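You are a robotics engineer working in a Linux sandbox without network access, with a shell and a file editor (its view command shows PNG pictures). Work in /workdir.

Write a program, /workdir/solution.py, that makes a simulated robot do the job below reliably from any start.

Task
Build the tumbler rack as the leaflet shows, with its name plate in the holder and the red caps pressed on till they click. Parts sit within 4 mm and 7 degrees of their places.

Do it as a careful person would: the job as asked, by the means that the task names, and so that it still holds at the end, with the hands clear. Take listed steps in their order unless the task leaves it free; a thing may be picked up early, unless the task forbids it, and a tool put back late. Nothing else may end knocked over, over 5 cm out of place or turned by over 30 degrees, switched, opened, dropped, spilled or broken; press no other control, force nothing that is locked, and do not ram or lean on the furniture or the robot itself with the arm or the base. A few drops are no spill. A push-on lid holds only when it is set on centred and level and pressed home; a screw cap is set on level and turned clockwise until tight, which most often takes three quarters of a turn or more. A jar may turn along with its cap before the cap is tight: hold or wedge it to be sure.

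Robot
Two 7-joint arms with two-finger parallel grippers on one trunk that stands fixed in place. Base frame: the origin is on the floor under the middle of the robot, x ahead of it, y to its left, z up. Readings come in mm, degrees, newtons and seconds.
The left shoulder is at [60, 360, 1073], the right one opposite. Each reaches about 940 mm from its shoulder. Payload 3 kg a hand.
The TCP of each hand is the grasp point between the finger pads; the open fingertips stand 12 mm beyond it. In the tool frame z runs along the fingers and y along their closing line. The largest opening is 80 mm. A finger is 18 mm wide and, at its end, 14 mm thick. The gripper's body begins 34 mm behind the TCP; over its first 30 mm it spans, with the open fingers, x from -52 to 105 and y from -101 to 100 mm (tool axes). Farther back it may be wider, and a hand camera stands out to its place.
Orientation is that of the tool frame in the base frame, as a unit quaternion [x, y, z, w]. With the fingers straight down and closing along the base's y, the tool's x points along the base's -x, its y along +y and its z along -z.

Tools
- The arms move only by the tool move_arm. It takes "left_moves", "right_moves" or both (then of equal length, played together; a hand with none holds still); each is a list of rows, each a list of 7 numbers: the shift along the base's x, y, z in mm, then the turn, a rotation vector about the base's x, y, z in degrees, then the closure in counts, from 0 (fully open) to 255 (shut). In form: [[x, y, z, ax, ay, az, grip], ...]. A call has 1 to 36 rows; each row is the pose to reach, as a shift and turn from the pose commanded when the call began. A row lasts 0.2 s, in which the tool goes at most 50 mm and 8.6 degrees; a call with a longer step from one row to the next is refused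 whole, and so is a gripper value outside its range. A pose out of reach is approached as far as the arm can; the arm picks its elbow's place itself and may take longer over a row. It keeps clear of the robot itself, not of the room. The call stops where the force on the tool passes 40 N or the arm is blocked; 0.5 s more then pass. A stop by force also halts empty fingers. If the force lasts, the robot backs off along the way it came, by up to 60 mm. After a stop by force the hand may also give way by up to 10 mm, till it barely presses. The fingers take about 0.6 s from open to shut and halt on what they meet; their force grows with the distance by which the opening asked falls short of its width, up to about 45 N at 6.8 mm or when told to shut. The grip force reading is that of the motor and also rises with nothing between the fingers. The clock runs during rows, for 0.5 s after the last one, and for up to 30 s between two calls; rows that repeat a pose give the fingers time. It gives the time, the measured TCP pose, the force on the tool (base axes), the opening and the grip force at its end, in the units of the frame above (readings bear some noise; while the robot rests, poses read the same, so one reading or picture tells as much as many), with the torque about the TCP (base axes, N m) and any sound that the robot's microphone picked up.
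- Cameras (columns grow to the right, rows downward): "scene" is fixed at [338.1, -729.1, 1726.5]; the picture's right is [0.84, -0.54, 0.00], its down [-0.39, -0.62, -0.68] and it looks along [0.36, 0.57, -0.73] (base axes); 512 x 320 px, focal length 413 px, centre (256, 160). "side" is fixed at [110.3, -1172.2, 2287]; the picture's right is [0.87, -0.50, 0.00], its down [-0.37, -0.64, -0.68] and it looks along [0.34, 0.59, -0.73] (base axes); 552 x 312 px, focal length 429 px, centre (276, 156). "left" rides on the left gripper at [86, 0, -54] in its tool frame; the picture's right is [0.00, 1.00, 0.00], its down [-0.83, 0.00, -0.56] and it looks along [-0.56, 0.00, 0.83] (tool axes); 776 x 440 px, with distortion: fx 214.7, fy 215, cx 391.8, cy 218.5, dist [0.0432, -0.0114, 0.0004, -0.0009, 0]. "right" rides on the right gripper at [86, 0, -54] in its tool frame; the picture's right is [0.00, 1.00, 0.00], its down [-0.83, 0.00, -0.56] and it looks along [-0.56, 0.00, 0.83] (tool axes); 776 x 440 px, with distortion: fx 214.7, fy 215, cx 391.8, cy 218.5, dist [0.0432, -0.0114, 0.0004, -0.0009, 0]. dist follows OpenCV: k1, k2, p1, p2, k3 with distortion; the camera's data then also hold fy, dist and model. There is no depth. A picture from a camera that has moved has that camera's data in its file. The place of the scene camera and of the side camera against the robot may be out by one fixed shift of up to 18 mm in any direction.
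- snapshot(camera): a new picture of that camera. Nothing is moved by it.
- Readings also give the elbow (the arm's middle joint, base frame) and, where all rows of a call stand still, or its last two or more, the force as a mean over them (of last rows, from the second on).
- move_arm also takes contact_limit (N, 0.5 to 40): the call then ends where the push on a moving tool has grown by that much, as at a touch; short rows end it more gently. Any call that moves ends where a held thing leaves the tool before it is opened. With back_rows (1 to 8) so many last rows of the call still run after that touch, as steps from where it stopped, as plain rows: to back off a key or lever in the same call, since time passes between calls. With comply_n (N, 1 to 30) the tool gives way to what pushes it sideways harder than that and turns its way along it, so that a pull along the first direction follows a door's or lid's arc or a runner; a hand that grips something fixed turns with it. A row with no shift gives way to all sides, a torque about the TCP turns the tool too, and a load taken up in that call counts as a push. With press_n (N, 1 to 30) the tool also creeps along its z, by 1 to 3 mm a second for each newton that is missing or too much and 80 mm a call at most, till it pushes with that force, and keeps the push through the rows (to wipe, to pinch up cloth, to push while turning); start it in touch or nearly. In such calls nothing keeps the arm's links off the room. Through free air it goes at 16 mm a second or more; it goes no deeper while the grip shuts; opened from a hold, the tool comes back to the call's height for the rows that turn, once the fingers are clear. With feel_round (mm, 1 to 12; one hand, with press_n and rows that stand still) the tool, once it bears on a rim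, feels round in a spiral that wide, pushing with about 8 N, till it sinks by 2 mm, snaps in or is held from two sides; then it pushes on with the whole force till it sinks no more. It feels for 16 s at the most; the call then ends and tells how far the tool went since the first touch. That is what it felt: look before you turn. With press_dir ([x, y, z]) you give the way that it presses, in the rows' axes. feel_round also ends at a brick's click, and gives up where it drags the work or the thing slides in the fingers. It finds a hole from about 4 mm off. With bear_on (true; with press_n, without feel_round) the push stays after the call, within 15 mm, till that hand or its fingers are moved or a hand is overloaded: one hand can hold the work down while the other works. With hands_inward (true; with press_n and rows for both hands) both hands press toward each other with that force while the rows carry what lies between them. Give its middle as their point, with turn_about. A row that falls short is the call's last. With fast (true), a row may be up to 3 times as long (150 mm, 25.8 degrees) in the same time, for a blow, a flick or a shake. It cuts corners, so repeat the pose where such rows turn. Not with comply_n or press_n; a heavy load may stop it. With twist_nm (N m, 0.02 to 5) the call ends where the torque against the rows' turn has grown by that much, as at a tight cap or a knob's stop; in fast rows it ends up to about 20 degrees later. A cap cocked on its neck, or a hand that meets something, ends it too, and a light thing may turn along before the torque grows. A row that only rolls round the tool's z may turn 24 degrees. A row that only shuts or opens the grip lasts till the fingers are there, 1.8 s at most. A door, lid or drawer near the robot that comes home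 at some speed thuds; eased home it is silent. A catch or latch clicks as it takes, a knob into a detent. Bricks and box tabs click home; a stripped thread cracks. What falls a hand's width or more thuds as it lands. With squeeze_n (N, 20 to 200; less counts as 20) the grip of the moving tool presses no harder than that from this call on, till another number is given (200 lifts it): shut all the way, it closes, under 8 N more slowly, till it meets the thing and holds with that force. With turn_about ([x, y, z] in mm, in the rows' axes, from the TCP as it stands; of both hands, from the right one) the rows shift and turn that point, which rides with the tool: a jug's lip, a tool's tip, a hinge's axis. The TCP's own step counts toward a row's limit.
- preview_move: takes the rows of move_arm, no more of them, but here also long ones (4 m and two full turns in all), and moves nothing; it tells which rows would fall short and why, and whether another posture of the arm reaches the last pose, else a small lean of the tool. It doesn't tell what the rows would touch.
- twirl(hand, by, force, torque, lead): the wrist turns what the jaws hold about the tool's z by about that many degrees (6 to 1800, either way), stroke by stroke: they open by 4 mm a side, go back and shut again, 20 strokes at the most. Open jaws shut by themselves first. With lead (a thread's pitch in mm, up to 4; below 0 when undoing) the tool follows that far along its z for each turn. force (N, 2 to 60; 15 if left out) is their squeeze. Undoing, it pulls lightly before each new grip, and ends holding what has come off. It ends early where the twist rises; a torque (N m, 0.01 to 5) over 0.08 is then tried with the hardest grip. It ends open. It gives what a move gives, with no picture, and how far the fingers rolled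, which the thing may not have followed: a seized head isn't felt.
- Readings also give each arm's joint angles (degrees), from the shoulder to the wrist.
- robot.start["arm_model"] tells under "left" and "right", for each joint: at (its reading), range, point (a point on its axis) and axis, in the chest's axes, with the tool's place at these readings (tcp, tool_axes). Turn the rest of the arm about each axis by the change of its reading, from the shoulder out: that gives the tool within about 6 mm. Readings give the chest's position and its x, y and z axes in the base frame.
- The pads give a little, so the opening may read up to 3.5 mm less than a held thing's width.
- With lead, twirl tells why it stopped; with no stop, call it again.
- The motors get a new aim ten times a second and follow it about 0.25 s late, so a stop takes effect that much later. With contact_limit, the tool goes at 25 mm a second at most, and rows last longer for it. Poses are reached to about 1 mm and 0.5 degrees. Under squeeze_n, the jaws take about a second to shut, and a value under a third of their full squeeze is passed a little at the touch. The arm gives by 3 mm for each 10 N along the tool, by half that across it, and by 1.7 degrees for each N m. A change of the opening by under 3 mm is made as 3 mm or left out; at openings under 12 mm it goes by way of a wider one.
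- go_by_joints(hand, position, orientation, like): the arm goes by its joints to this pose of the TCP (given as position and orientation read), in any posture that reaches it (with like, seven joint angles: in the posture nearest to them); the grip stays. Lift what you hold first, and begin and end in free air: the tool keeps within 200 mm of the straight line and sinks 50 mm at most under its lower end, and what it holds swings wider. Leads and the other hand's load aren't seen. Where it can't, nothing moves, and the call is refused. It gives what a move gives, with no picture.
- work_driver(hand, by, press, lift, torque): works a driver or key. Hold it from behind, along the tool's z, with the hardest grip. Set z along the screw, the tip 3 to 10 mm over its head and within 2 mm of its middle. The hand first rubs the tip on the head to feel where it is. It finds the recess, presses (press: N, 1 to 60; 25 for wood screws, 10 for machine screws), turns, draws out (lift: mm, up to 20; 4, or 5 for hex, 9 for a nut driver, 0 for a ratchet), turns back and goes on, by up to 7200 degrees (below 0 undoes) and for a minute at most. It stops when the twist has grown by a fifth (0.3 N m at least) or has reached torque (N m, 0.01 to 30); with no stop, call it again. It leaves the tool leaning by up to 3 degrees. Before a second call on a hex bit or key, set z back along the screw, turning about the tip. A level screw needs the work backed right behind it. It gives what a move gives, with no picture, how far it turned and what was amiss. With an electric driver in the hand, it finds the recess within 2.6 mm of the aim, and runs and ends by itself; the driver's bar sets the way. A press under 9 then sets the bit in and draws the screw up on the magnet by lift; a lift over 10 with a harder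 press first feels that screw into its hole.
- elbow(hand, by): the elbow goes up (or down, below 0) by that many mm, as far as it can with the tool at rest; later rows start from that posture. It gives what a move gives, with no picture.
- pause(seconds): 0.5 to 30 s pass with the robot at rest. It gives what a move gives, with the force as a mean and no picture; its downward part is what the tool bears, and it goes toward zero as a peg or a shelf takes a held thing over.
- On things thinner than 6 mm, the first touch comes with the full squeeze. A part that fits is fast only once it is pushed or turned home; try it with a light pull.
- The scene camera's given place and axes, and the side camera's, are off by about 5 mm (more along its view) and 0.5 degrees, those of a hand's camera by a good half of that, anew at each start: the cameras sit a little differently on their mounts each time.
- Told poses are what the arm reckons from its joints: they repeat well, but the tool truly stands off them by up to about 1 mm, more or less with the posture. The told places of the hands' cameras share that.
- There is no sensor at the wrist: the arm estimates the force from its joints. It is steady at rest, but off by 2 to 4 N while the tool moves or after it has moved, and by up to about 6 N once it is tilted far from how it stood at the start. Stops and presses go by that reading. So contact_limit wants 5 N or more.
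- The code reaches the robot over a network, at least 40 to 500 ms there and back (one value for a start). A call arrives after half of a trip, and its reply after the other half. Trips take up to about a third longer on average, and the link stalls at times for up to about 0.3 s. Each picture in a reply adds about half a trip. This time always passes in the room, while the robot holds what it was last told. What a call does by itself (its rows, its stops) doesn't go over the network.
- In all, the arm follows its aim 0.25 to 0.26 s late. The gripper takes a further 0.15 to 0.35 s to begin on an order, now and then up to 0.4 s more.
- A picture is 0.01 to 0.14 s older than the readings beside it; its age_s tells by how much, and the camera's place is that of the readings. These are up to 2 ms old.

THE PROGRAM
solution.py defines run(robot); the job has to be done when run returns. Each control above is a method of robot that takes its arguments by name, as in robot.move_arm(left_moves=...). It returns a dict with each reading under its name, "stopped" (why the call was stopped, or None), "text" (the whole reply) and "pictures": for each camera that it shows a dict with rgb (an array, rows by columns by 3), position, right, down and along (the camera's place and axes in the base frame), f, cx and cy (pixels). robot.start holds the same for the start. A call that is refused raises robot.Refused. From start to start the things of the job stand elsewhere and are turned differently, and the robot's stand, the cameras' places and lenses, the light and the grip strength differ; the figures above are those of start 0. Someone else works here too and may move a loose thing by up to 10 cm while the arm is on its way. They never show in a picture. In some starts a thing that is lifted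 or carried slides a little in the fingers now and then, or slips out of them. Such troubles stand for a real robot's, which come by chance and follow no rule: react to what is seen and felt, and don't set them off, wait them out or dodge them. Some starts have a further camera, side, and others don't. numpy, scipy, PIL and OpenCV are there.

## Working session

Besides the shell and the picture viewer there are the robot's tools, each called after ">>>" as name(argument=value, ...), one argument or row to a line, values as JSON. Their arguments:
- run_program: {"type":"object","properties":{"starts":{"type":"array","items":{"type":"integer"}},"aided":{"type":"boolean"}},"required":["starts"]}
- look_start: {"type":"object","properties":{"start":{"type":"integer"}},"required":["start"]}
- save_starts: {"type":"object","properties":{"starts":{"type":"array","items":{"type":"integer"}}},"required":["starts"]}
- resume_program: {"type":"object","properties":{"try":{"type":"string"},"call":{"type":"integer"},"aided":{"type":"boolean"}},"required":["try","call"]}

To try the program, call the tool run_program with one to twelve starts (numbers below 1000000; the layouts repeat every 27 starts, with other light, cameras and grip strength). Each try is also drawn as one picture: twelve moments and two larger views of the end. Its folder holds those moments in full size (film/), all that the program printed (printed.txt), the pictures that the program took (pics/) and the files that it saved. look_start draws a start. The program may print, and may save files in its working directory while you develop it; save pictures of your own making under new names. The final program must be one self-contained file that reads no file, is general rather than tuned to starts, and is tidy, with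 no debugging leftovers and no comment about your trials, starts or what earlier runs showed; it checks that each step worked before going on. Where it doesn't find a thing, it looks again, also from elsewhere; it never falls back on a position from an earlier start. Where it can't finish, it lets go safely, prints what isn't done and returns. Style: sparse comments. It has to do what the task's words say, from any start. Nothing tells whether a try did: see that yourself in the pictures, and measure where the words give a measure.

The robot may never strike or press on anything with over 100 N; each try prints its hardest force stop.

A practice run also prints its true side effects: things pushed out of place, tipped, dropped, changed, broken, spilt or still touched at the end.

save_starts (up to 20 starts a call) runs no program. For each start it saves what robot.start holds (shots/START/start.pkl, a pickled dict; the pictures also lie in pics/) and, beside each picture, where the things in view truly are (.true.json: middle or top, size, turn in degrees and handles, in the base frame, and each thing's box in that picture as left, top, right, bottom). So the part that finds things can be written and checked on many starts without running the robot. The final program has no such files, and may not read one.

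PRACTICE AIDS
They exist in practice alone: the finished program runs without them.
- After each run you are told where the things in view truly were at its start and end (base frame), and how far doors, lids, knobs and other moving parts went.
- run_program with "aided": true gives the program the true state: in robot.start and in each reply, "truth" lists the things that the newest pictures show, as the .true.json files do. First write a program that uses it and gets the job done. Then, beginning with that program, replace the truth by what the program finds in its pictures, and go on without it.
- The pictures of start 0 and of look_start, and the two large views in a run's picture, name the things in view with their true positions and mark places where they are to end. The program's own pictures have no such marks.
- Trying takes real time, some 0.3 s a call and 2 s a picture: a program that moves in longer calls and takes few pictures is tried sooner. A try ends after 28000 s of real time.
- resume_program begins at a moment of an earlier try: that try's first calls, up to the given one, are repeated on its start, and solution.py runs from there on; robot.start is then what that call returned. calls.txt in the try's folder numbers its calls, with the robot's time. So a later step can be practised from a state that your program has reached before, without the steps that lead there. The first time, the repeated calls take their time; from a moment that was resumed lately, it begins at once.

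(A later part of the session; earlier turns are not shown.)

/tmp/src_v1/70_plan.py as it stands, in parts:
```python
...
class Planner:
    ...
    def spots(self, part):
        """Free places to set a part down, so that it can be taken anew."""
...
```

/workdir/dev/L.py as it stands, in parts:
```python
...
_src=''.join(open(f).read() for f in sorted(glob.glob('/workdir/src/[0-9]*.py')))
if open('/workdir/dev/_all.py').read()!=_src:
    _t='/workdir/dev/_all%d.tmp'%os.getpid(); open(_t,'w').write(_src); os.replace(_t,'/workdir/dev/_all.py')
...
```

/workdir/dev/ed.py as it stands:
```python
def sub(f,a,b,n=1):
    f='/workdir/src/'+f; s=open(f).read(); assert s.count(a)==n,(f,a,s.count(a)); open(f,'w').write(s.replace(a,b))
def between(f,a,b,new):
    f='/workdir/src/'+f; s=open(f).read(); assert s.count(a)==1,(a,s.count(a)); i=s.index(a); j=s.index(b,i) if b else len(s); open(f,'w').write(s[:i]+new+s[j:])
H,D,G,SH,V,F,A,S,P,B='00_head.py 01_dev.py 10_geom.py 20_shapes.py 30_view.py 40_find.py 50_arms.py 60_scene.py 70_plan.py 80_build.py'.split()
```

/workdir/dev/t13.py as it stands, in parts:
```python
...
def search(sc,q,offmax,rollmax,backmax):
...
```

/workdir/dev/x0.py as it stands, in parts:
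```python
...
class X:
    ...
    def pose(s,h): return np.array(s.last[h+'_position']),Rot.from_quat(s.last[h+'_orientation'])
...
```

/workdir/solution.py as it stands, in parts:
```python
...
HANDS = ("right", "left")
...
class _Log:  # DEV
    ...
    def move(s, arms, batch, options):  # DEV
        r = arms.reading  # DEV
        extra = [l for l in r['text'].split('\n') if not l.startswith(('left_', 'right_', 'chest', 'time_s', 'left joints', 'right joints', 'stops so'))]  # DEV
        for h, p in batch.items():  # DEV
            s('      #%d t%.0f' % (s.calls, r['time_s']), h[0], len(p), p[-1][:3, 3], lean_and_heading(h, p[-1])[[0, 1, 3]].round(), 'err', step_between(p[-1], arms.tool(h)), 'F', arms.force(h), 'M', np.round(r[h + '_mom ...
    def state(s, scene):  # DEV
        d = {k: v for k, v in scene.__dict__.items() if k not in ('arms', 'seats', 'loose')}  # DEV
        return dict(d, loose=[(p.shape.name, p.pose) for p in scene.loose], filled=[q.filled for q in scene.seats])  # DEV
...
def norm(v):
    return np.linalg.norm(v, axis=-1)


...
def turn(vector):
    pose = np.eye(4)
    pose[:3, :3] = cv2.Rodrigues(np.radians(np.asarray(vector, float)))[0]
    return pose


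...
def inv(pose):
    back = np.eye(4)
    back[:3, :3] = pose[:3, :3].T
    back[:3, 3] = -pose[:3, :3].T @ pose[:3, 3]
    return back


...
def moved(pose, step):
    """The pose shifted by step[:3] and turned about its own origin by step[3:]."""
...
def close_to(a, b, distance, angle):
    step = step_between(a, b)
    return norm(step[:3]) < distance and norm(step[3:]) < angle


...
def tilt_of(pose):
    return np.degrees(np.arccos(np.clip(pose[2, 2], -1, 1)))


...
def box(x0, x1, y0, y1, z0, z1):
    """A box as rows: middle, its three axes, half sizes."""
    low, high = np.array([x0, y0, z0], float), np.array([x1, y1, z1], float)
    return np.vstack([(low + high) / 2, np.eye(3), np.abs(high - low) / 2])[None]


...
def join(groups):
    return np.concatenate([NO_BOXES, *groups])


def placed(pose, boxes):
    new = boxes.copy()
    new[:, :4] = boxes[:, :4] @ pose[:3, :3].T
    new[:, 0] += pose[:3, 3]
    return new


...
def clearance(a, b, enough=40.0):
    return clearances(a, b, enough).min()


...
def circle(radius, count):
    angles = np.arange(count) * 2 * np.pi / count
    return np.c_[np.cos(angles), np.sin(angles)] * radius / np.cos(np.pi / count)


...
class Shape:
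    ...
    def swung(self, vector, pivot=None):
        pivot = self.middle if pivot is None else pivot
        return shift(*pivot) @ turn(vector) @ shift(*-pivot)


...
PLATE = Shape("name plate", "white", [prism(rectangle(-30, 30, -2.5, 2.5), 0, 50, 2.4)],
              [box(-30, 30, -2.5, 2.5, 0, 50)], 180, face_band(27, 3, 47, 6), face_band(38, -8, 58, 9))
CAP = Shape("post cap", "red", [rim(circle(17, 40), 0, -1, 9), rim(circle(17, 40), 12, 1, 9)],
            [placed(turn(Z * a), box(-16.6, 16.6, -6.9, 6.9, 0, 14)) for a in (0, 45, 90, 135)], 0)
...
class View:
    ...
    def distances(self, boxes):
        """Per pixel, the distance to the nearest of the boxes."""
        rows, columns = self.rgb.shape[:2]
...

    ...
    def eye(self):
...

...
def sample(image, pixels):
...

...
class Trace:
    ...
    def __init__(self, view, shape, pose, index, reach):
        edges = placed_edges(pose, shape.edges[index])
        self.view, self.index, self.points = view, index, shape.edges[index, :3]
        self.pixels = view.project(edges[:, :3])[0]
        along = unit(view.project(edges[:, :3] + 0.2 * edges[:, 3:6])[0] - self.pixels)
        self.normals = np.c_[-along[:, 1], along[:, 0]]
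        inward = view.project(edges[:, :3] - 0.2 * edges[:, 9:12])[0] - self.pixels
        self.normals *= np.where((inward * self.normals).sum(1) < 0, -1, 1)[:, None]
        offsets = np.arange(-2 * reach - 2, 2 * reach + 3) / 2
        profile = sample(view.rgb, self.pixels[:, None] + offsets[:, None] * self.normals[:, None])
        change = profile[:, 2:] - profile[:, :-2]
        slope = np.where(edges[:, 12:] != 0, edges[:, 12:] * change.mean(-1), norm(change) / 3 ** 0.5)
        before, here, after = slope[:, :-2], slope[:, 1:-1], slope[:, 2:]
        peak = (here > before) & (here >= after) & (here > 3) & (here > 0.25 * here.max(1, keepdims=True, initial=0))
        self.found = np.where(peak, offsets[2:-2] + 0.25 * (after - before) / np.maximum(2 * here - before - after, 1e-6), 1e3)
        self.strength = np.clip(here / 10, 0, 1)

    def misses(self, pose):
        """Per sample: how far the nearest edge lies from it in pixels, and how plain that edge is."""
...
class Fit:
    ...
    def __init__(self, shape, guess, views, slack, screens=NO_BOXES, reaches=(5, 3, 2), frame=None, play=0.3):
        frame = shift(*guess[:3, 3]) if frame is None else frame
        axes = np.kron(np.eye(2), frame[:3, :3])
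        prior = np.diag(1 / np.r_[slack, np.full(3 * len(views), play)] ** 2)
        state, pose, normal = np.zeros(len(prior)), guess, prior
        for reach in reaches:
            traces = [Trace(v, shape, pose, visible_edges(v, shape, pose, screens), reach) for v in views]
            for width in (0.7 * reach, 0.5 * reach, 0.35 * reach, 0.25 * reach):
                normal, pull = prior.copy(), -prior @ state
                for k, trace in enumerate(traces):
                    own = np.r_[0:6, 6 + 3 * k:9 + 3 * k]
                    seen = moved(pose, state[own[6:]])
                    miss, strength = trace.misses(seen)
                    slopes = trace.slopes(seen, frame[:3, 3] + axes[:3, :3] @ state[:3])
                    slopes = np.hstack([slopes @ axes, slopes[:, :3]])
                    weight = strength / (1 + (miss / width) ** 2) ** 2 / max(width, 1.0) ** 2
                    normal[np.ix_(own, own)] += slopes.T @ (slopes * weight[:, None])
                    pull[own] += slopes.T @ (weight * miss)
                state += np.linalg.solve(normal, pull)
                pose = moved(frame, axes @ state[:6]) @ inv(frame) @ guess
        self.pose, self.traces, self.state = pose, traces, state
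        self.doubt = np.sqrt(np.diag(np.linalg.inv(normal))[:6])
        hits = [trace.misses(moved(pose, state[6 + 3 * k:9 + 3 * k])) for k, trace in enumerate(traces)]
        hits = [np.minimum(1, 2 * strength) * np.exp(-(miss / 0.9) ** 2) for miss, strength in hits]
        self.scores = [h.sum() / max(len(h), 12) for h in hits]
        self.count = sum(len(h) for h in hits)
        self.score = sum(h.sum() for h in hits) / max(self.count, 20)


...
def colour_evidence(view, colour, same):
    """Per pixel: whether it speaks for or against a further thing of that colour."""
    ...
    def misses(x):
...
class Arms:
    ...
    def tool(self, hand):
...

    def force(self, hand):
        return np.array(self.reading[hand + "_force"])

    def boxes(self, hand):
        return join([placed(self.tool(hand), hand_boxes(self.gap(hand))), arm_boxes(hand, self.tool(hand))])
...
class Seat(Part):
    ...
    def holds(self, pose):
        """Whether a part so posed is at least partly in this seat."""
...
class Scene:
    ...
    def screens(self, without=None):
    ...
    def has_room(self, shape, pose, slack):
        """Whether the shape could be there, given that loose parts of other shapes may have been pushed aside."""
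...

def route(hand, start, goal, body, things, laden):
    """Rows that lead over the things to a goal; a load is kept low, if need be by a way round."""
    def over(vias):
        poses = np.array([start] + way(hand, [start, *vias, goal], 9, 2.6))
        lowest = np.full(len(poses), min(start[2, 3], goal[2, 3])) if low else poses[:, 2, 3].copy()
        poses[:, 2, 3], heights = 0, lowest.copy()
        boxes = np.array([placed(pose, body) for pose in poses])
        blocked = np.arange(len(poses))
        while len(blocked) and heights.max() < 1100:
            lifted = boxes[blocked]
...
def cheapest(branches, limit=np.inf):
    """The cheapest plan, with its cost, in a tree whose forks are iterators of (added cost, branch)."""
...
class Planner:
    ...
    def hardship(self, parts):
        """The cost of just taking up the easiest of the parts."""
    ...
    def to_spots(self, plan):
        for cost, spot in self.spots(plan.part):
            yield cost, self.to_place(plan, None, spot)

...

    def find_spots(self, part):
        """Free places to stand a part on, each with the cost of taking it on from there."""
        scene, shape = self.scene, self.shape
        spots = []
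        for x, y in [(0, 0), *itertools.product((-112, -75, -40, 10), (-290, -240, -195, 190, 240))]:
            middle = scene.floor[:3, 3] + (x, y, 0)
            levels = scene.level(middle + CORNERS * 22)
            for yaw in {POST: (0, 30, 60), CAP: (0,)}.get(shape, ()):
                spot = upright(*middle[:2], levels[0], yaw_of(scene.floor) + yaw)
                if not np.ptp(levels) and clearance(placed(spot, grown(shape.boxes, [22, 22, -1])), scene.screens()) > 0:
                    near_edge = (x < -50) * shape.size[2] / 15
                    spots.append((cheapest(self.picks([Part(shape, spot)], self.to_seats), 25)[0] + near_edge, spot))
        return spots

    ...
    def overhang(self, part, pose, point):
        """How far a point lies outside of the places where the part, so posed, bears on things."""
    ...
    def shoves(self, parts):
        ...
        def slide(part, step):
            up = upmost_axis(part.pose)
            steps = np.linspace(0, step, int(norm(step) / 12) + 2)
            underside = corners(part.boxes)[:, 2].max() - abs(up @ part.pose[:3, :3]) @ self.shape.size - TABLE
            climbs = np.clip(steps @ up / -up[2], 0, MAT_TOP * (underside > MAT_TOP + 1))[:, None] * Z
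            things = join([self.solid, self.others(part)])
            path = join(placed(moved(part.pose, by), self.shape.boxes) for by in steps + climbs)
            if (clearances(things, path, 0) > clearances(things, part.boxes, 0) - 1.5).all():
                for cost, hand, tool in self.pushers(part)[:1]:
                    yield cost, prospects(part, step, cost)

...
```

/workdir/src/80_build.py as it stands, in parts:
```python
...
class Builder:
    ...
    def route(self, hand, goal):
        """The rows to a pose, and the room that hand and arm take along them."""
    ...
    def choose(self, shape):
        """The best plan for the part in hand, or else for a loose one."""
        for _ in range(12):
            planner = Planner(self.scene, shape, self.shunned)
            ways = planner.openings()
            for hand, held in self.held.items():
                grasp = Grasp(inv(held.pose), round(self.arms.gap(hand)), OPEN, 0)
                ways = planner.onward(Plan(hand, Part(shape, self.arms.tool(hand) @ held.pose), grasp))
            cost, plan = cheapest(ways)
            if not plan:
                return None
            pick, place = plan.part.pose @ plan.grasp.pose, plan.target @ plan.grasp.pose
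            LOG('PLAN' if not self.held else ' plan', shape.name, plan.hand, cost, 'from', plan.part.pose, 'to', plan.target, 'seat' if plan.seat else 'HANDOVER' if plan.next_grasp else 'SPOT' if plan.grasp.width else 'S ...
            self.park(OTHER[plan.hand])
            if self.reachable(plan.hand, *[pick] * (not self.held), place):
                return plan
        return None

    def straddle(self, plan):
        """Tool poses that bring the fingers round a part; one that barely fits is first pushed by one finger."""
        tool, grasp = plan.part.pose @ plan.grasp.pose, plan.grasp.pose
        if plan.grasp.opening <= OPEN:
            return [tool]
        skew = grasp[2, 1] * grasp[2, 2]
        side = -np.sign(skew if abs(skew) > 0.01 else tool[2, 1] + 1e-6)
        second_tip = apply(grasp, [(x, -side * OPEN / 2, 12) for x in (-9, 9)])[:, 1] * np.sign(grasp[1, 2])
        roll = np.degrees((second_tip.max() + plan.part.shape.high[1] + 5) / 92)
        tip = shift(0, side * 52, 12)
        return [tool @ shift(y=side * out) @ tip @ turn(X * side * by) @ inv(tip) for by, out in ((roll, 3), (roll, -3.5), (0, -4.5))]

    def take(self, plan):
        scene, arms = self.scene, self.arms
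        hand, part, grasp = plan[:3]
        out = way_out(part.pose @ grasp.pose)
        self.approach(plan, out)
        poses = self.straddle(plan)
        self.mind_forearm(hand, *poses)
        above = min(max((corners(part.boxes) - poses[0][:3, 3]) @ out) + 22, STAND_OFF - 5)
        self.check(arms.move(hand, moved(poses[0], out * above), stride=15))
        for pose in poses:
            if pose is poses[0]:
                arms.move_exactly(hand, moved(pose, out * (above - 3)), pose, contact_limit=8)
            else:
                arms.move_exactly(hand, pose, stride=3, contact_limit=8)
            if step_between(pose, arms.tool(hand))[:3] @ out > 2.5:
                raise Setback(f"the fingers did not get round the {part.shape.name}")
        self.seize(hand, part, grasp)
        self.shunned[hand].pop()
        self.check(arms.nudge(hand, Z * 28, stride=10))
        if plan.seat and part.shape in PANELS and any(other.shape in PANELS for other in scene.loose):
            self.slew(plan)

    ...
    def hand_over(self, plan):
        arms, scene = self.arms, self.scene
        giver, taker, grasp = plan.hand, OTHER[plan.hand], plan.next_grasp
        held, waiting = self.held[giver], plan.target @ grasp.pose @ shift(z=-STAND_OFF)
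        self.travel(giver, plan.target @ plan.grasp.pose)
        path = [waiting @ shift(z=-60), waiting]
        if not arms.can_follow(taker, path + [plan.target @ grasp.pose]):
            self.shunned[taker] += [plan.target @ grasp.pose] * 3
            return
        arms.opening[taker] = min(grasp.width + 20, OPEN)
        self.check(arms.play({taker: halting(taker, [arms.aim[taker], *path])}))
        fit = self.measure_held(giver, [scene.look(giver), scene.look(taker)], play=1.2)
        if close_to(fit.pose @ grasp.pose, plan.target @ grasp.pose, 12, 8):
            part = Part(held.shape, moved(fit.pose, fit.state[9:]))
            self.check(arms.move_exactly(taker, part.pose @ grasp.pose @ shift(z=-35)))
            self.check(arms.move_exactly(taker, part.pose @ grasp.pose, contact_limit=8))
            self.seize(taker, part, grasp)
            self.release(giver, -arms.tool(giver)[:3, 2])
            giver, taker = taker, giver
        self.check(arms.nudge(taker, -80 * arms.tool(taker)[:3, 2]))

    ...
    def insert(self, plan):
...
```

```bash
cd /workdir && cat src/40_find.py; python3 -m pyflakes --version; python3 -m vulture --version; python3 --version
```

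```text
# ---------------------------------------------------------------- finding things

def lattice(low, high, step):
    return np.stack(np.meshgrid(*[np.arange(a, b + 0.01, step) for a, b in zip(low, high)], indexing="ij"), -1)


def best_fit(fits):
    return max(fits, key=lambda fit: fit.score)


def polished(shape, fit_from, guesses, ways=range(6)):
    """The best fit from the guesses, jolted along and about the shape's axes while that betters it."""
    half = shape.high - shape.middle
    jolts = np.diag(np.r_[5, 5, 5, np.degrees(5 / np.maximum(np.roll(half, 1), np.roll(half, 2)))])[list(ways)]
    best = best_fit(map(fit_from, guesses))
    for _ in range(5):
        middle = best.pose @ shift(*shape.middle)
        new = best_fit(fit_from(middle @ moved(np.eye(4), jolt) @ shift(*-shape.middle)) for jolt in [*jolts, *-jolts])
        if new.score < best.score + 0.005:
            break
        best = new
    return best


def match_pattern(views, measure, height, pattern, radius, yaws, across):
    """Poses on the table, best first, at which pattern(x, y) matches a measure of the pictures at a height."""
    points = lattice((440, across[0], TABLE + height), (1020, across[1], TABLE + height), 2.0)[:, :, 0]
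    image = 0
    for view in views:
        pixels, clear = view.sees(points)
        image = image + measure(view, pixels) * clear
    local = lattice((-radius, -radius, 0), (radius, radius, 0), 2.0)[:, :, 0]
    found = []
    for yaw in yaws:
        x, y, _ = apply(turn(Z * -yaw), local).transpose(2, 0, 1)
        match = cv2.filter2D(np.float32(image), -1, np.float32(pattern(x, y)), borderType=cv2.BORDER_CONSTANT)
        peaks = np.argwhere(match == ndimage.maximum_filter(match, 7))
        for at in map(tuple, peaks[np.argsort(-match[tuple(peaks.T)])[:6]]):
            found.append((match[at], upright(*points[at][:2], TABLE, yaw)))
    return [pose for _, pose in sorted(found, key=lambda f: -f[0])]


def contrast(view, pixels):
    light = np.log(sample(view.rgb, pixels).mean(-1) + 15)
    return np.clip(light - cv2.GaussianBlur(light, (0, 0), 5), -0.25, 0.25)


def whiteness(view, pixels):
    """From -1 for dark grey to 1 for the table's white; 0 for colours."""
    saturation, value = (sample(channel, pixels) for channel in view.hsv[1:])
    return np.clip(6 * (value / np.percentile(view.hsv[2], 92) - 0.72), -1, 1) * (saturation < 0.17)


def on_right_bars(fit_from, fit):
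    """A fit to the floor's grid may be out by whole bars; steps on while that betters it."""
    for _ in range(5):
        other = best_fit(fit_from(fit.pose @ shift(*step)) for step in fourfold([(GRID, 0), (GRID, GRID), (2 * GRID, 0)]))
        if other.score < fit.score + 0.02 or other.count < 200:
            break
        fit = other
    return fit


def find_floor(view, shape=FLOOR, yaw=0.0):
    """Seeks the floor's grid all over one picture; its turn is found within 45 degrees of yaw."""
    def bars(x, y):
        waves = np.maximum(np.cos(x * 2 * np.pi / GRID), np.cos(y * 2 * np.pi / GRID))
        return (waves - 0.4) * (np.maximum(abs(x), abs(y)) < 108)

    def fit_from(pose):
        return Fit(shape, pose, [view], (5, 5, 4, 0.5, 0.5, 2), reaches=(3, 2, 2))

    guesses = match_pattern([view], contrast, FLOOR_TOP, bars, 156, yaw + np.arange(-45, 45, 1.5), (-340, 340))[:6]
    return on_right_bars(fit_from, best_fit(map(fit_from, guesses)))


def find_mat(views, across, screens):
    def dark_patch(x, y):
        out = np.maximum(abs(x) - MAT.high[0], abs(y) - MAT.high[1])
        return np.sign(out) * (abs(out) < 14)

    guess = match_pattern(views, whiteness, MAT_TOP, dark_patch, 220, np.arange(-16, 17), across)[0]
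    return polished(MAT, lambda pose: Fit(MAT, pose, views, (4, 4, 0.1, 0.01, 0.01, 2), screens, (4, 2)),
                    [guess @ shift(y=y) for y in (-12, -6, 0, 6, 12)], (0, 1, 5))


def find_table_corner(views, across):
    """The table's front right corner."""
    def corner(x, y):
        within = np.minimum(x, y)
        return np.sign(within) * (abs(within) < 20)

    return match_pattern(views, whiteness, 0, corner, 250, [0], across)[0][:2, 3]


def grid_seen(view, floor):
    """The pixels of the floor's grid, and those at which its holes do show."""
    holes = np.zeros(view.rgb.shape[:2], np.float32)
    for x, y in itertools.product(np.arange(-4.5, 5) * GRID, repeat=2):
        pixels, within = view.project(apply(floor, [(*at, FLOOR_TOP) for at in square(GRID / 2 - 3, x, y)]))
        if within.all():
            cv2.fillConvexPoly(holes, np.int32(pixels.round()), 1)

    def near(image):
        return cv2.GaussianBlur(image, (0, 0), 4)

    dark, light = near(holes) - holes, view.hsv[2] - near(view.hsv[2])
    grid = cv2.morphologyEx(holes, cv2.MORPH_CLOSE, np.ones((13, 13))) > 0
    return grid, grid & (near(dark * light) > 0.4 * np.sqrt(near(dark ** 2) * near(light ** 2)))


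def colour_evidence(view, colour, same):
    """Per pixel: whether it speaks for or against a further thing of that colour."""
    mask = view.mask(colour)
    image = np.where(mask, ~view.shows(grown(same, 1)), -1.5)
    image[(view.rgb.min(-1) > 250) & ndimage.binary_closing(mask, iterations=5) & ~mask] = 0
    return image


def morphed(image, operation, size):
    return cv2.morphologyEx(np.float32(image), operation, cv2.getStructuringElement(cv2.MORPH_ELLIPSE, (size, size)))


def white_evidence(view, table, things, unknown):
    """The same for a thing as white as the table, which shows by edges that the darker things do not explain."""
    _, saturation, value = view.hsv
    bare, unknown = view.shows(table) & ~view.shows(things), view.shows(join([view.screens, unknown]))
    plain = morphed(bare, cv2.MORPH_GRADIENT, 11) + morphed(unknown, cv2.MORPH_DILATE, 11) == 0
    grey = np.clip((0.14 - cv2.blur(saturation, (3, 3))) / 0.05, 0, 1)
    light = morphed(np.maximum(grey * value / np.percentile(value, 92), 0.5), cv2.MORPH_OPEN, 3)
    edges = plain & (morphed(np.log(light), cv2.MORPH_GRADIENT, 3) > 0.08)
    return np.where(morphed(edges, cv2.MORPH_CLOSE, 41) > 0, grey, -1.5 * plain)


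def likely_poses(shape, views, images, space, level):
    """Lists of poses (standing, lying, leaning) in which the shape lies within its colour in all the pictures."""
    def votes(points, least=-2):
        total = 0
        for view, image in zip(views, images):
            pixels, within = view.project(points)
            vote, limit = np.moveaxis(sample(image, pixels), -1, 0)
            total = total + np.maximum(vote, least) * within * (norm(points - view.eye) < limit)
        return total

    def rate(poses):
        return votes(probes @ poses[:, :3, :3].transpose(0, 2, 1) + poses[:, None, :3, 3], -2 * (weights > 0)) @ weights

    def likeliest(points, count):
        return points[np.argsort(-votes(points))[:count]]

    def scattered(points, rolls):
        poses = np.tile(np.eye(4), (len(rolls), 1, 1))
        poses[:, :3, :3] = Rotation.from_euler("xz", np.c_[rolls, random.uniform(0, 360, len(rolls))], True).as_matrix()
        poses[:, :3, 3] = random.choice(likeliest(points, len(rolls) // 5), len(rolls))
        return poses

    def across(points):
        """A pose that lies along a flat patch of the points."""
        first = random.choice(points)
        near = points[norm(points - first) < 1.6 * radius] - first
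        patch = near[abs(near @ unit(np.cross(*random.choice(near, 2)))) < 6]
        _, short, long = np.linalg.eigh(np.cov(patch.T, bias=True))[1].T
        return np.vstack([np.c_[long, np.cross(short, long), short, first + patch.mean(0)], [0, 0, 0, 1]])

    def refined(pose, stiffness):
        up = pose[2, :3]
        for size in np.geomspace(max(4, radius / 10), 0.7, 14):
            tries = np.tile(pose, (120, 1, 1))
            spins = Rotation.from_rotvec(random.normal(0, size, (119, 3)) / arms)
            tries[1:, :3, :3] = pose[:3, :3] @ spins.as_matrix()
            tries[1:, :3, 3] += random.normal(0, size, (119, 3))
            rates = rate(tries) - stiffness * norm(tries[:, 2, :3] - up)
            pose = tries[rates.argmax()]
        return rates.max(), pose @ shift(*-centre)

    random = np.random.default_rng(0)
    centre, radius = (shape.skin.min(0) + shape.skin.max(0)) / 2, norm(shape.size) / 2
    probes, arms = np.vstack([shape.skin, shape.halo]) - centre, np.sqrt(radius ** 2 - shape.size ** 2 / 4)
    weights = np.array([sign / len(points) for sign, points in ((1, shape.skin), (-1, shape.halo)) for _ in points])
    feet = space[space[:, 2] == TABLE]
    feet[:, 2] = level(feet)
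    count = 20000 if shape in PANELS else 8000
    leaning = scattered(space, random.uniform(0, 360, count))
    if shape in PANELS:
        clouds = [likeliest(space, size) for size in (300, 800, 2000)]
        leaning = np.concatenate([leaning, [across(cloud) for cloud in clouds * 400]])
    for poses, stiffness in ((scattered(feet + Z * centre[2], np.zeros(count)), 0.5),
                             (scattered(feet + Z * (centre[1] + shape.high[1]), np.full(count, 90)), 0.5), (leaning, 0)):
        poses, found = poses[np.argsort(-rate(poses))], []
        while len(poses) and len(found) < (4 if stiffness else 8):
            found.append(refined(poses[0], stiffness))
            poses = poses[norm(poses[:, :3, 3] - poses[0, :3, 3]) > 28]
        yield [pose for rating, pose in sorted(found, key=lambda f: -f[0]) if rating > 0.2]


def plates_on_edge(views, floor, unknown, across):
    """Groups of poses under white streaks; a plate that stands is in shade but for its top edge."""
    def streaks(view):
        white = view.hsv[2] * (1 - view.hsv[1])
        white = np.maximum(white / np.percentile(white, 92), 0.75)
        return np.minimum(10 * morphed(white, cv2.MORPH_TOPHAT, 13), 1) * ~grid_seen(view, floor)[1] * ~view.shows(unknown)

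    def bar(x, y):
        out = np.maximum(abs(x) - PLATE.high[0], abs(y) - 3)
        return np.where(out < 0, 1, -0.4 * (out < 6))

    images = {view: streaks(view) for view in views}
    for height in range(42, 80, 4):
        top = match_pattern(views, lambda view, pixels: sample(images[view], pixels), height, bar, 40, range(0, 180, 5), across)[0]
        yield [raised(top, height) @ turn([lean, spin, 0]) @ shift(z=-PLATE.size[2])
               for lean, spin in ((0, 0), (0, -14), (0, 14), (-20, 0), (20, 0), (-40, 0), (40, 0))]


def upmost_axis(pose):
    axes = np.vstack([pose[:3, :3].T, -pose[:3, :3].T])
    return axes[axes[:, 2].argmax()]


def rested(shape, pose, level):
    """The nearest pose in which the shape rests flat on what is under it."""
    up = upmost_axis(pose)
    flat = moved(pose @ shift(*shape.middle), np.r_[0, 0, 0, unit(np.cross(up, Z)) * np.degrees(np.arccos(min(up[2], 1)))])
    height = level(flat[:3, 3])
    flat = flat @ shift(*-shape.middle)
    return shift(z=height - apply(flat, corners(shape.boxes))[:, 2].min()) @ flat


def either_end(shape, pose):
    ends = [pose] if shape in (CAP, PLATE) else [pose, pose @ shape.swung(X * 180, Z * (58 if shape is POST else 39))]
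    return [end for end in ends if shape is not POST or tilt_of(end) < 165]


def variants(shape, pose, level):
    """Poses that the colour alone does not tell from this one."""
    if shape is CAP:
        level_pose = shift(*apply(pose, CAP.middle) - CAP.middle)
        return [pose] + [level_pose @ CAP.swung([*lean, 0]) for lean in [(0, 0), *circle(20, 6)]]
    if shape is PLATE:
        spun = [pose @ PLATE.swung(Y * spin) for spin in range(0, 180, 15)]
        return spun + [rested(shape, p, level) @ shift(*off) for p in spun[::6] for off in CORNERS * (4, 2, 4)]
    ends = either_end(shape, pose)
    if shape is POST:
        return [p @ turn(Z * yaw) for end in ends for p in (end, rested(shape, end, level)) for yaw in range(0, 80, 22)]
    return [end @ shift(x) for end in ends for x in (-14, -7, 0, 7, 14)]


def lettering(pose, views, screens):
    """How plainly the plate's name shows as a dark line; below zero if it shows as on a plate upside down."""
    ink = np.zeros(2)
    for view in views:
        facing = unit(view.eye - apply(pose, PLATE.middle)) @ pose[:3, 1]
        points = [(x, 2.5 * np.sign(facing), z + beside) for z in (37.5, 12.5) for beside in (-7, 0, 7) for x in range(-22, 23, 2)]
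        pixels, clear = view.sees(apply(pose, points), grown(screens, 1))
        below, line, above = np.log(sample(view.hsv[2], pixels) + 0.02).reshape(2, 3, -1).swapaxes(0, 1)
        ink += facing ** 2 * np.median(np.clip((below + above) / 2 - line, 0, 0.3) * clear.reshape(2, 3, -1).all(1), 1)
    return (ink[0] - ink[1]) * (ink.max() > 5 * ink.min())


def right_way_up(pose, views):
    """A cap's rims look the same either way up; the hole in its underside tells."""
    if tilt_of(pose) > 90:
        pose = pose @ CAP.swung(X * 180, Z * 6)
    points = [(x, y, 12) for x, y in [*circle(3, 8), *circle(10, 8)]]
    hole = 0.0
    for view in views:
        pixels, clear = view.sees(apply(pose, points))
        light = sample(view.hsv[2], pixels)
        facing = max(0, unit(view.eye - pose[:3, 3]) @ pose[:3, 2]) ** 2 * clear.all()
        hole += facing * np.sign(0.85 * np.sort(light[8:])[1] - light[:8].min())
    return pose @ CAP.swung(X * 180, Z * 6) if hole > 0 else pose


def fit_anywhere(shape, pose, views, slack, screens, frame=None):
    """A fit with little to go by; the plate's name counts toward its score."""
    fit = Fit(shape, pose, views, slack, screens, (4, 2), frame)
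    if shape is PLATE:
        fit.score += min(2.5 * abs(lettering(fit.pose, views, screens)), 0.1)
    return fit


def fit_loose(shape, guesses, views, screens, level):
    """Fits a loose part, as resting flat unless a leaning pose suits the pictures clearly better."""
    def fit_from(pose, slack=(3, 3, 3, 8, 8, 8)):
        return fit_anywhere(shape, pose, views, slack, screens, shift(*apply(pose, shape.middle)))

    flat = polished(shape, lambda pose: fit_from(rested(shape, pose, level), (4, 4, 1, 0.5, 0.5, 8)), guesses)
    leaning = polished(shape, fit_from, [*guesses, flat.pose]) if flat.score < 0.8 else flat
    return leaning if leaning.score > flat.score + 0.1 else flat


def fit_seated(shape, home, views, screens):
    return best_fit(Fit(shape, home @ shift(y=y), views, (1, 1, 0.5, 1, 0.4, 1), screens, (4, 2), home) for y in (0, -1, 1))


def clamped(shape, held, gap):
    """The nearest pose in the tool's frame that pads at this gap allow."""
    if abs(held[1, 2]) > 0.7:
        return held @ shift(z=inv(held)[2, 3] - shape.middle[2]) if abs(held[1, 2]) > 0.99 else held
    pinch = apply(inv(held), (0, 0, 0))
    across = held[1, :3].copy()
    across[2] = 0
    widths = (shape.high - shape.low)[:2]
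    flat = np.argmax(abs(across))
    if shape is not CAP and abs(gap - widths[flat]) < 1.5:
        across[1 - flat] = 0
    across = unit(across)
    spin = Rotation.align_vectors([Y], [held[:3, :3] @ across])[0].as_rotvec(degrees=True)
    return shift(y=pinch @ across) @ turn(spin) @ held


def fit_held(shape, held, tool, gap, views, screens, play=0.3):
    """Fits a part in the fingers, where it may have slid or swung."""
    def fit_from(pose):
        return Fit(shape, tool @ clamped(shape, inv(tool) @ pose, gap), views, (2, 0.7, 4, twist, 6, twist), screens,
                   frame=plumb, play=play)

    plumb = tool @ turn(Y * np.degrees(np.arctan2(tool[2, 0], tool[2, 2])))
    twist = 4 if shape is POST and gap > 29.5 or abs(held[1, 2]) > 0.7 else 0.8
    guesses = [raised(tool @ turn(Y * swing) @ held, -sag) for sag in range(0, 30, 7) for swing in (0, -12, 12)]
    still = fit_from(tool @ held)
    slid = polished(shape, fit_from, guesses, (0, 1, 2, 4) if shape in PANELS else range(6 if shape.period else 5))
    LOG('  still', still.score, 'slid', slid.score)  # DEV
    return still if (slid.score - still.score) * slid.count < 3 else slid


def coloured(shape, pose, views, screens):
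    """The share of the shape's visible skin that shows its colour."""
    if shape.colour not in COLOURS:
        return 0.5
    seen = [(view, *view.sees(apply(pose, shape.skin), screens)) for view in views]
    shown = np.concatenate([sample(np.float32(view.mask(shape.colour)), pixels)[clear] for view, pixels, clear in seen])
    return shown.sum() / max(len(shown), 1)


def is_there(shape, fit, views, screens):
    return fit.score > 0.38 and fit.score + coloured(shape, fit.pose, views, screens) > 1.1


def calibrate(sightings):
    """The cameras' mounts, the floor's pose and the misfit, from (hand, tool pose, floor as its camera saw it)."""
    def unpack(x):
        return {hand: moved(MOUNT, x[6 * k:6 * k + 6]) for k, hand in enumerate(HANDS)}, upright(*x[12:])

    def misses(x):
        mounts, floor = unpack(x)
        steps = [step_between(floor, tool @ mounts[hand] @ seen) / [0.8, 0.8, 0.8, 0.15, 0.15, 0.15]
                 for hand, tool, seen in sightings]
        return np.r_[np.ravel(steps), x[:12] / np.tile([3, 3, 3, 0.4, 0.4, 0.4], 2), (x[14] - TABLE) / 0.5]

    first = sightings[0][1] @ MOUNT @ sightings[0][2]
    result = least_squares(misses, np.r_[np.zeros(12), first[:3, 3], yaw_of(first)], loss="soft_l1", f_scale=2)
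    LOG('calib', result.x, abs(result.fun[:6 * len(sightings)]).max())  # DEV
    return *unpack(result.x), abs(result.fun[:6 * len(sightings)]).max()
Python 3.13.15
python3.13: No module named pyflakes
python3.13: No module named vulture
```

```bash
cd /workdir && cat > final.py <<'E'
import glob,re,ast,collections
src=''.join(open(f).read() for f in sorted(glob.glob('/workdir/src/[0-9]*.py')))
src='\n'.join(l for l in src.split('\n') if not l.rstrip().endswith('# DEV')).rstrip()+'\n'
open('/workdir/solution.py','w').write(src)
tree=ast.parse(src)
assert not re.search(r'\bLOG\b|pickle|\bopen\(|DEV|\bos\.|traceback',src)
loads=collections.Counter()
for n in ast.walk(tree):
    if isinstance(n,ast.Name) and isinstance(n.ctx,ast.Load): loads[n.id]+=1
    if isinstance(n,ast.Attribute) and isinstance(n.ctx,ast.Load): loads['.'+n.attr]+=1
for n in tree.body:
    names=[]
    if isinstance(n,(ast.FunctionDef,ast.ClassDef)): names=[n.name]
    if isinstance(n,ast.Assign): names=[x.id for t in n.targets for x in ast.walk(t) if isinstance(x,ast.Name)]
    if isinstance(n,(ast.Import,ast.ImportFrom)): names=[a.asname or a.name for a in n.names]
    for m in names:
        if not loads[m] and m!='run': print('unused global',m)
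    if isinstance(n,ast.ClassDef):
        for m in n.body:
            if isinstance(m,ast.FunctionDef) and not m.name.startswith('__') and not loads['.'+m.name]: print('unused method',n.name,m.name)
for n in ast.walk(tree):
    if isinstance(n,ast.Attribute) and isinstance(n.ctx,ast.Store) and not loads['.'+n.attr]: print('unused attr',n.attr,n.lineno)
    if isinstance(n,(ast.FunctionDef,ast.Lambda)):
        used={x.id for x in ast.walk(n) if isinstance(x,ast.Name) and isinstance(x.ctx,ast.Load)}
        st={x.id for x in ast.walk(n) if isinstance(x,ast.Name) and isinstance(x.ctx,ast.Store)}|{a.arg for a in n.args.args}
        for m in st-used-{'_'}: print('unused local',getattr(n,'name','lambda'),m,n.lineno)
L=src.split('\n'); print(len(L),'lines; longest',max(map(len,L)),'; over 125:',sum(len(l)>125 for l in L))
E
python3 final.py; grep -n "#" solution.py | cut -c1-170; grep -n -B3 -A1 "^# ------" solution.py | head -70
```

```text
unused method Arms force
unused local find_spots part 1578
unused local choose cost 1911
unused local straddle self 1928
unused local slide tool 1652
unused local slide hand 1652
unused attr doubt 476
unused attr scores 479
unused attr traces 475
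2172 lines; longest 145 ; over 125: 24
30:# ---------------------------------------------------------------- geometry
188:# ---------------------------------------------------------------- the parts
189:# Each part has its origin in the middle of its underside. An edge sample is a row of
190:# point, tangent, the normals of its two faces, and 1 where the first face is the brighter.
323:# ---------------------------------------------------------------- pictures
326:           "yellow": (47, 14, 0.5, 1), "blue": (220, 25, 0.3, 1)}  # hue, its spread, least and most saturation
484:# ---------------------------------------------------------------- finding things
837:# ---------------------------------------------------------------- arms
842:GIVE = 0.66  # mm for each newton of a press
921:        self.sunk = dict.fromkeys(HANDS, 0.0)  # how far a press has left the robot's aim below the tool
1010:# ---------------------------------------------------------------- what is where
1055:# What stands on the mats, in a mat's frame, and the furniture, from the table's front right corner.
1072:        self.panel_lost = False  # it might be standing on top of the rack
1073:        self.rack_missed = 0  # in how many pictures in a row
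1336:# ---------------------------------------------------------------- planning
1338:Grasp = collections.namedtuple("Grasp", "pose width opening cost")  # pose: the tool in the part's frame
1350:             (58, 4, 16, 3), (58, 11, 10, 4), (30, 4, 16, 4), (34, 11, 10, 5))  # height, set back, play, cost
1351:    skews = ((0, 28, 0), (45, 39.6, 3), (25, 37.2, 6), (65, 37.2, 6))  # heading, width, cost
1377:    depths = [(0, 0.6 - shape.high[1], 2), (0, -7, 1), (0, -13, 0)]  # skew, depth of the fingertips, cost
1677:        comb = self.scene.mats["left"]  # a drag across its teeth takes the mat along
1702:# ---------------------------------------------------------------- the job
1719:        self.held = {}  # the part in a hand, posed in the tool's frame
1720:        self.shunned = {hand: [] for hand in HANDS}  # tool poses that did not work
1724:    # Getting about
1772:    # Looking round
1843:    # Handling the parts
27-    """A step did not work out; it may be tried again after a new look."""
28-
29-
30:# ---------------------------------------------------------------- geometry
31-
--
185-    return within
186-
187-
188:# ---------------------------------------------------------------- the parts
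189-# Each part has its origin in the middle of its underside. An edge sample is a row of
--
320-STEPS = (PLATE, POST, *PANELS, CAP)
321-
322-
323:# ---------------------------------------------------------------- pictures
324-
--
481-        self.score = sum(h.sum() for h in hits) / max(self.count, 20)
482-
483-
484:# ---------------------------------------------------------------- finding things
485-
--
834-    return *unpack(result.x), abs(result.fun[:6 * len(sightings)]).max()
835-
836-
837:# ---------------------------------------------------------------- arms
838-
--
1007-        return "short" not in text
1008-
1009-
1010:# ---------------------------------------------------------------- what is where
1011-
--
1333-        return None, np.inf
1334-
1335-
1336:# ---------------------------------------------------------------- planning
1337-
--
1699-            yield sum(self.effort(hand, target @ pose) + 1 + (target @ pose)[2, 2] for hand, pose in holds.items()) / 3, room(target)
1700-
1701-
1702:# ---------------------------------------------------------------- the job
1703-
```

```bash
cd /workdir && python3 - <<'E'
import sys; sys.path.insert(0,'/workdir/dev')
from ed import *
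sub(A,'''    def force(self, hand):
        return np.array(self.reading[hand + "_force"])

''','')
sub(D,"arms.force(h)","np.array(r[h + '_force'])")
sub(P,"for cost, spot in self.spots(plan.part):","for cost, spot in self.spots():")
sub(P,"def find_spots(self, part):","def find_spots(self):")
sub(P,"for cost, hand, tool in self.pushers(part)[:1]:","for cost, _, _ in self.pushers(part)[:1]:")
sub(B,"            cost, plan = cheapest(ways)\n","            _, plan = cheapest(ways)\n            cost = _  # DEV\n")
s=open('/workdir/src/80_build.py').read()
i=s.index('    def straddle(self, plan):'); j=s.index('    def take(self, plan):')
body=''.join(l[4:] if l.strip() else l for l in s[i:j].splitlines(True)).replace('straddle(self, plan)','straddle(plan)')
open('/workdir/src/80_build.py','w').write((s[:i]+s[j:]).replace('self.straddle(plan)','straddle(plan)'))
sub(P,'def route(hand, start,',body+'\ndef route(hand, start,')
sub(V,'''        state, pose, normal = np.zeros(len(prior)), guess, prior
''','''        state, pose = np.zeros(len(prior)), guess
''')
sub(V,'''        self.pose, self.traces, self.state = pose, traces, state
        self.doubt = np.sqrt(np.diag(np.linalg.inv(normal))[:6])
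        hits = [trace.misses(moved(pose, state[6 + 3 * k:9 + 3 * k])) for k, trace in enumerate(traces)]
''','''        self.pose, self.view_shifts = pose, state[6:].reshape(-1, 3)
        self.traces, self.state, self.doubt = traces, state, np.sqrt(np.diag(np.linalg.inv(normal))[:6])  # DEV
        hits = [trace.misses(moved(pose, by)) for trace, by in zip(traces, self.view_shifts)]
''')
sub(V,"max(len(h), 12) for h in hits]\n","max(len(h), 12) for h in hits]  # DEV\n")
sub(B,"moved(fit.pose, fit.state[9:])","moved(fit.pose, fit.view_shifts[1])")
sub(V,"self.view, self.index, self.points = view, index, shape.edges[index, :3]","self.view, self.points = view, shape.edges[index, :3]")
E
python3 final.py; grep -n "\.state\b\|\.index\b" solution.py | cut -c1-140; awk 'length>120{print FILENAME": "length": "$0}' src/[0-9]*.py | grep -v "# DEV" | sed 's/src\///' | awk -F': ' '$2>125' 
```

```text
2168 lines; longest 145 ; over 125: 24
1200:            later = STEPS[STEPS.index(shape) + 1:]
1847:        for later in STEPS[STEPS.index(shape) + 1:]:
30_view.py: 127:              box(26, 80, -10, 10, -98, -66), placed(MOUNT, box(-22, 22, -13, 13, -25, -2)), box(-46, 46, -46, 46, -260, -100)])
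30_view.py: 137:     return join(box(-half, half, side * gap / 2, side * (gap / 2 + thick), z0, z1) for side in (-1, 1) for half, thick, z0, z1 in FINGER)
30_view.py: 127:         self.found = np.where(peak, offsets[2:-2] + 0.25 * (after - before) / np.maximum(2 * here - before - after, 1e-6), 1e3)
40_find.py: 131:         top = match_pattern(views, lambda view, pixels: sample(images[view], pixels), height, bar, 40, range(0, 180, 5), across)[0]
40_find.py: 131:         points = [(x, 2.5 * np.sign(facing), z + beside) for z in (37.5, 12.5) for beside in (-7, 0, 7) for x in range(-22, 23, 2)]
60_scene.py: 138:         return tilt_of(pose) < (45 if self.shape is PLATE else 20) and any(norm(off[:2]) < 8 and -4 < off[2] < self.depth for off in offs)
60_scene.py: 126:         return join([self.ground, self.screens()] + [placed(self.floor, box(-150, 150, -150, 150, 0, 195))] * self.panel_lost)
60_scene.py: 126:             if min(known.count, found.count) > 150 and found.score > known.score + 0.1 and close_to(found.pose, mat, 120, 20):
60_scene.py: 128:                 fit = polished(shape, lambda pose: Fit(shape, pose, near, (4, 3, 1, 1, 0.5, 2), others, (3, 2)), [slot], (0, 1))
60_scene.py: 126:             image = colour_evidence(view, shape.colour, join([laundry] + [p.boxes for p in self.parts() if p.shape is shape]))
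60_scene.py: 127:         return np.dstack([cv2.GaussianBlur(np.float32(image), (0, 0), 1.2), view.distances(join([view.screens, screens])) + 6])
60_scene.py: 145:                 groups += [[slot @ shift(x, 0, z) @ PLATE.swung(Y * spin) for x, z, spin in lattice((-8, 7, -32), (8, 15, 32), 8).reshape(-1, 3)]
60_scene.py: 132:             fits = [best_fit(fit_anywhere(shape, guess, views, (4, 4, 4, 4, 4, 8), screens) for guess in group) for group in groups]
60_scene.py: 132:             fits = sorted((fit for fit in fits if fit.count > 30 and self.has_room(shape, fit.pose, 8)), key=lambda fit: -fit.score)
60_scene.py: 128:             enough = np.clip(1.55 * np.median([fit_from(shift(*off) @ self.floor).score for off in circle(14, 5)]), 0.42, plain)
70_plan.py: 134:             yield Grasp(turn(Z * heading) @ skimming((-back * np.sign(pitch), 0, rise), 0, pitch), 34, opening, cost + back ** 2 / 16)
70_plan.py: 130:     return [tool @ shift(y=side * out) @ tip @ turn(X * side * by) @ inv(tip) for by, out in ((roll, 3), (roll, -3.5), (0, -4.5))]
70_plan.py: 126:         sides = 28 * np.eye(3) if self.shape is CAP else (part.pose[:3, :3] * self.shape.size).T[np.argsort(-self.shape.size)]
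70_plan.py: 130:         leans = [-pitch * turn(Z * toward)[:3, 1] for pitch in (15, 24, 31, 38, 48) for toward in (-70, -30, 0, 30, 70)] + [0 * Y]
70_plan.py: 135:             for hand, heading, lean in itertools.product(HANDS, range(0, 360, 15), leans * (abs(share[0]) < 0.3 or len(pushers) < 40)):
70_plan.py: 130:             sinks = self.overhang(part, target, part.middle + step) and clearance(placed(flat, self.shape.boxes), self.solid) > -2
70_plan.py: 129:             yield min(Planner(scene, self.shape, self.shunned).hardship([after]) / 3, 10 + abs(after.middle[0] - 680) / 10), plan
70_plan.py: 133:             yield sum(self.effort(hand, target @ pose) + 1 + (target @ pose)[2, 2] for hand, pose in holds.items()) / 3, room(target)
80_build.py: 134:             if hand not in self.held and (not arms.opening[hand] or clearance(placed(arms.tool(hand), self.body(hand)), things) < 10):
```

```bash
cd /workdir && cp solution.py /tmp/before_wrap.py && python3 - <<'E'
import sys; sys.path.insert(0,'/workdir/dev')
from ed import *
def brk(f,before,after,indent):
    sub(f,before+' '+after,before+'\n'+' '*indent+after)
brk(V,"box(-22, 22, -13, 13, -25, -2)),","box(-46, 46,",13)
brk(V,"side * (gap / 2 + thick), z0, z1)","for side in (-1, 1) for half",16)
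brk(V,"offsets[2:-2] + 0.25 * (after - before)","/ np.maximum(2 * here",30)
brk(F,"sample(images[view], pixels),","height, bar, 40",28)
brk(F,"np.sign(facing), z + beside)","for z in (37.5",18)
sub(S,"return tilt_of(pose) < (45 if self.shape is PLATE else 20) and any(norm(off[:2]) < 8 and -4 < off[2] < self.depth for off in offs)",
 "return (tilt_of(pose) < (45 if self.shape is PLATE else 20)\n                and any(norm(off[:2]) < 8 and -4 < off[2] < self.depth for off in offs))")
brk(S,"join([self.ground, self.screens()]","+ [placed(self.floor, box(-150",20)
sub(S,"if min(known.count, found.count) > 150 and found.score > known.score + 0.1 and close_to(found.pose, mat, 120, 20):",
 "if (min(known.count, found.count) > 150 and found.score > known.score + 0.1\n                    and close_to(found.pose, mat, 120, 20)):")
brk(S,"others, (3, 2)),","[slot], (0, 1))",31)
brk(S,"colour_evidence(view, shape.colour,","join([laundry]",36)
brk(S,"(0, 0), 1.2),","view.distances(",26)
brk(S,"PLATE.swung(Y * spin)","for x, z, spin in",28)
brk(S,"screens) for guess in group)","for group in groups]",20)
brk(S,"self.has_room(shape, fit.pose, 8)),","key=lambda fit",26)
brk(S,"for off in circle(14, 5)]),","0.42, plain)",29)
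brk(P,"0, rise), 0, pitch),","34, opening, cost + back",24)
brk(P,"@ inv(tip)","for by, out in",12)
sub(P,"sides = 28 * np.eye(3) if self.shape is CAP else (part.pose[:3, :3] * self.shape.size).T[np.argsort(-self.shape.size)]",
 "sides = (28 * np.eye(3) if self.shape is CAP\n                 else (part.pose[:3, :3] * self.shape.size).T[np.argsort(-self.shape.size)])")
brk(P,"turn(Z * toward)[:3, 1]","for pitch in (15, 24",17)
brk(P,"itertools.product(HANDS, range(0, 360, 15),","leans * (abs(share[0])",56)
sub(P,"sinks = self.overhang(part, target, part.middle + step) and clearance(placed(flat, self.shape.boxes), self.solid) > -2",
 "sinks = (self.overhang(part, target, part.middle + step)\n                     and clearance(placed(flat, self.shape.boxes), self.solid) > -2)")
brk(P,".hardship([after]) / 3,","10 + abs(after",22)
brk(P,"(target @ pose)[2, 2]","for hand, pose in holds.items()) / 3",22)
brk(B,"(not arms.opening[hand]","or clearance(placed(arms.tool(hand)",42)
E
python3 final.py; python3 -c "
import ast
print(ast.dump(ast.parse(open('/tmp/before_wrap.py').read()))==ast.dump(ast.parse(open('/workdir/solution.py').read())))"; cp -r src /tmp/src_v9; cp solution.py /tmp/final_v9.py; rm -f cfg.json.bak; ls; df -h /workdir | tail -1
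```

```text
2192 lines; longest 125 ; over 125: 0
True
__pycache__
cfg.json
dev
final.py
lb.sh
lg.sh
mk.sh
pics
resume
rs.sh
runs
shots
solution.py
src
start0
up.py
v
/dev/vda        252G  5.5G   76G   7% /
```

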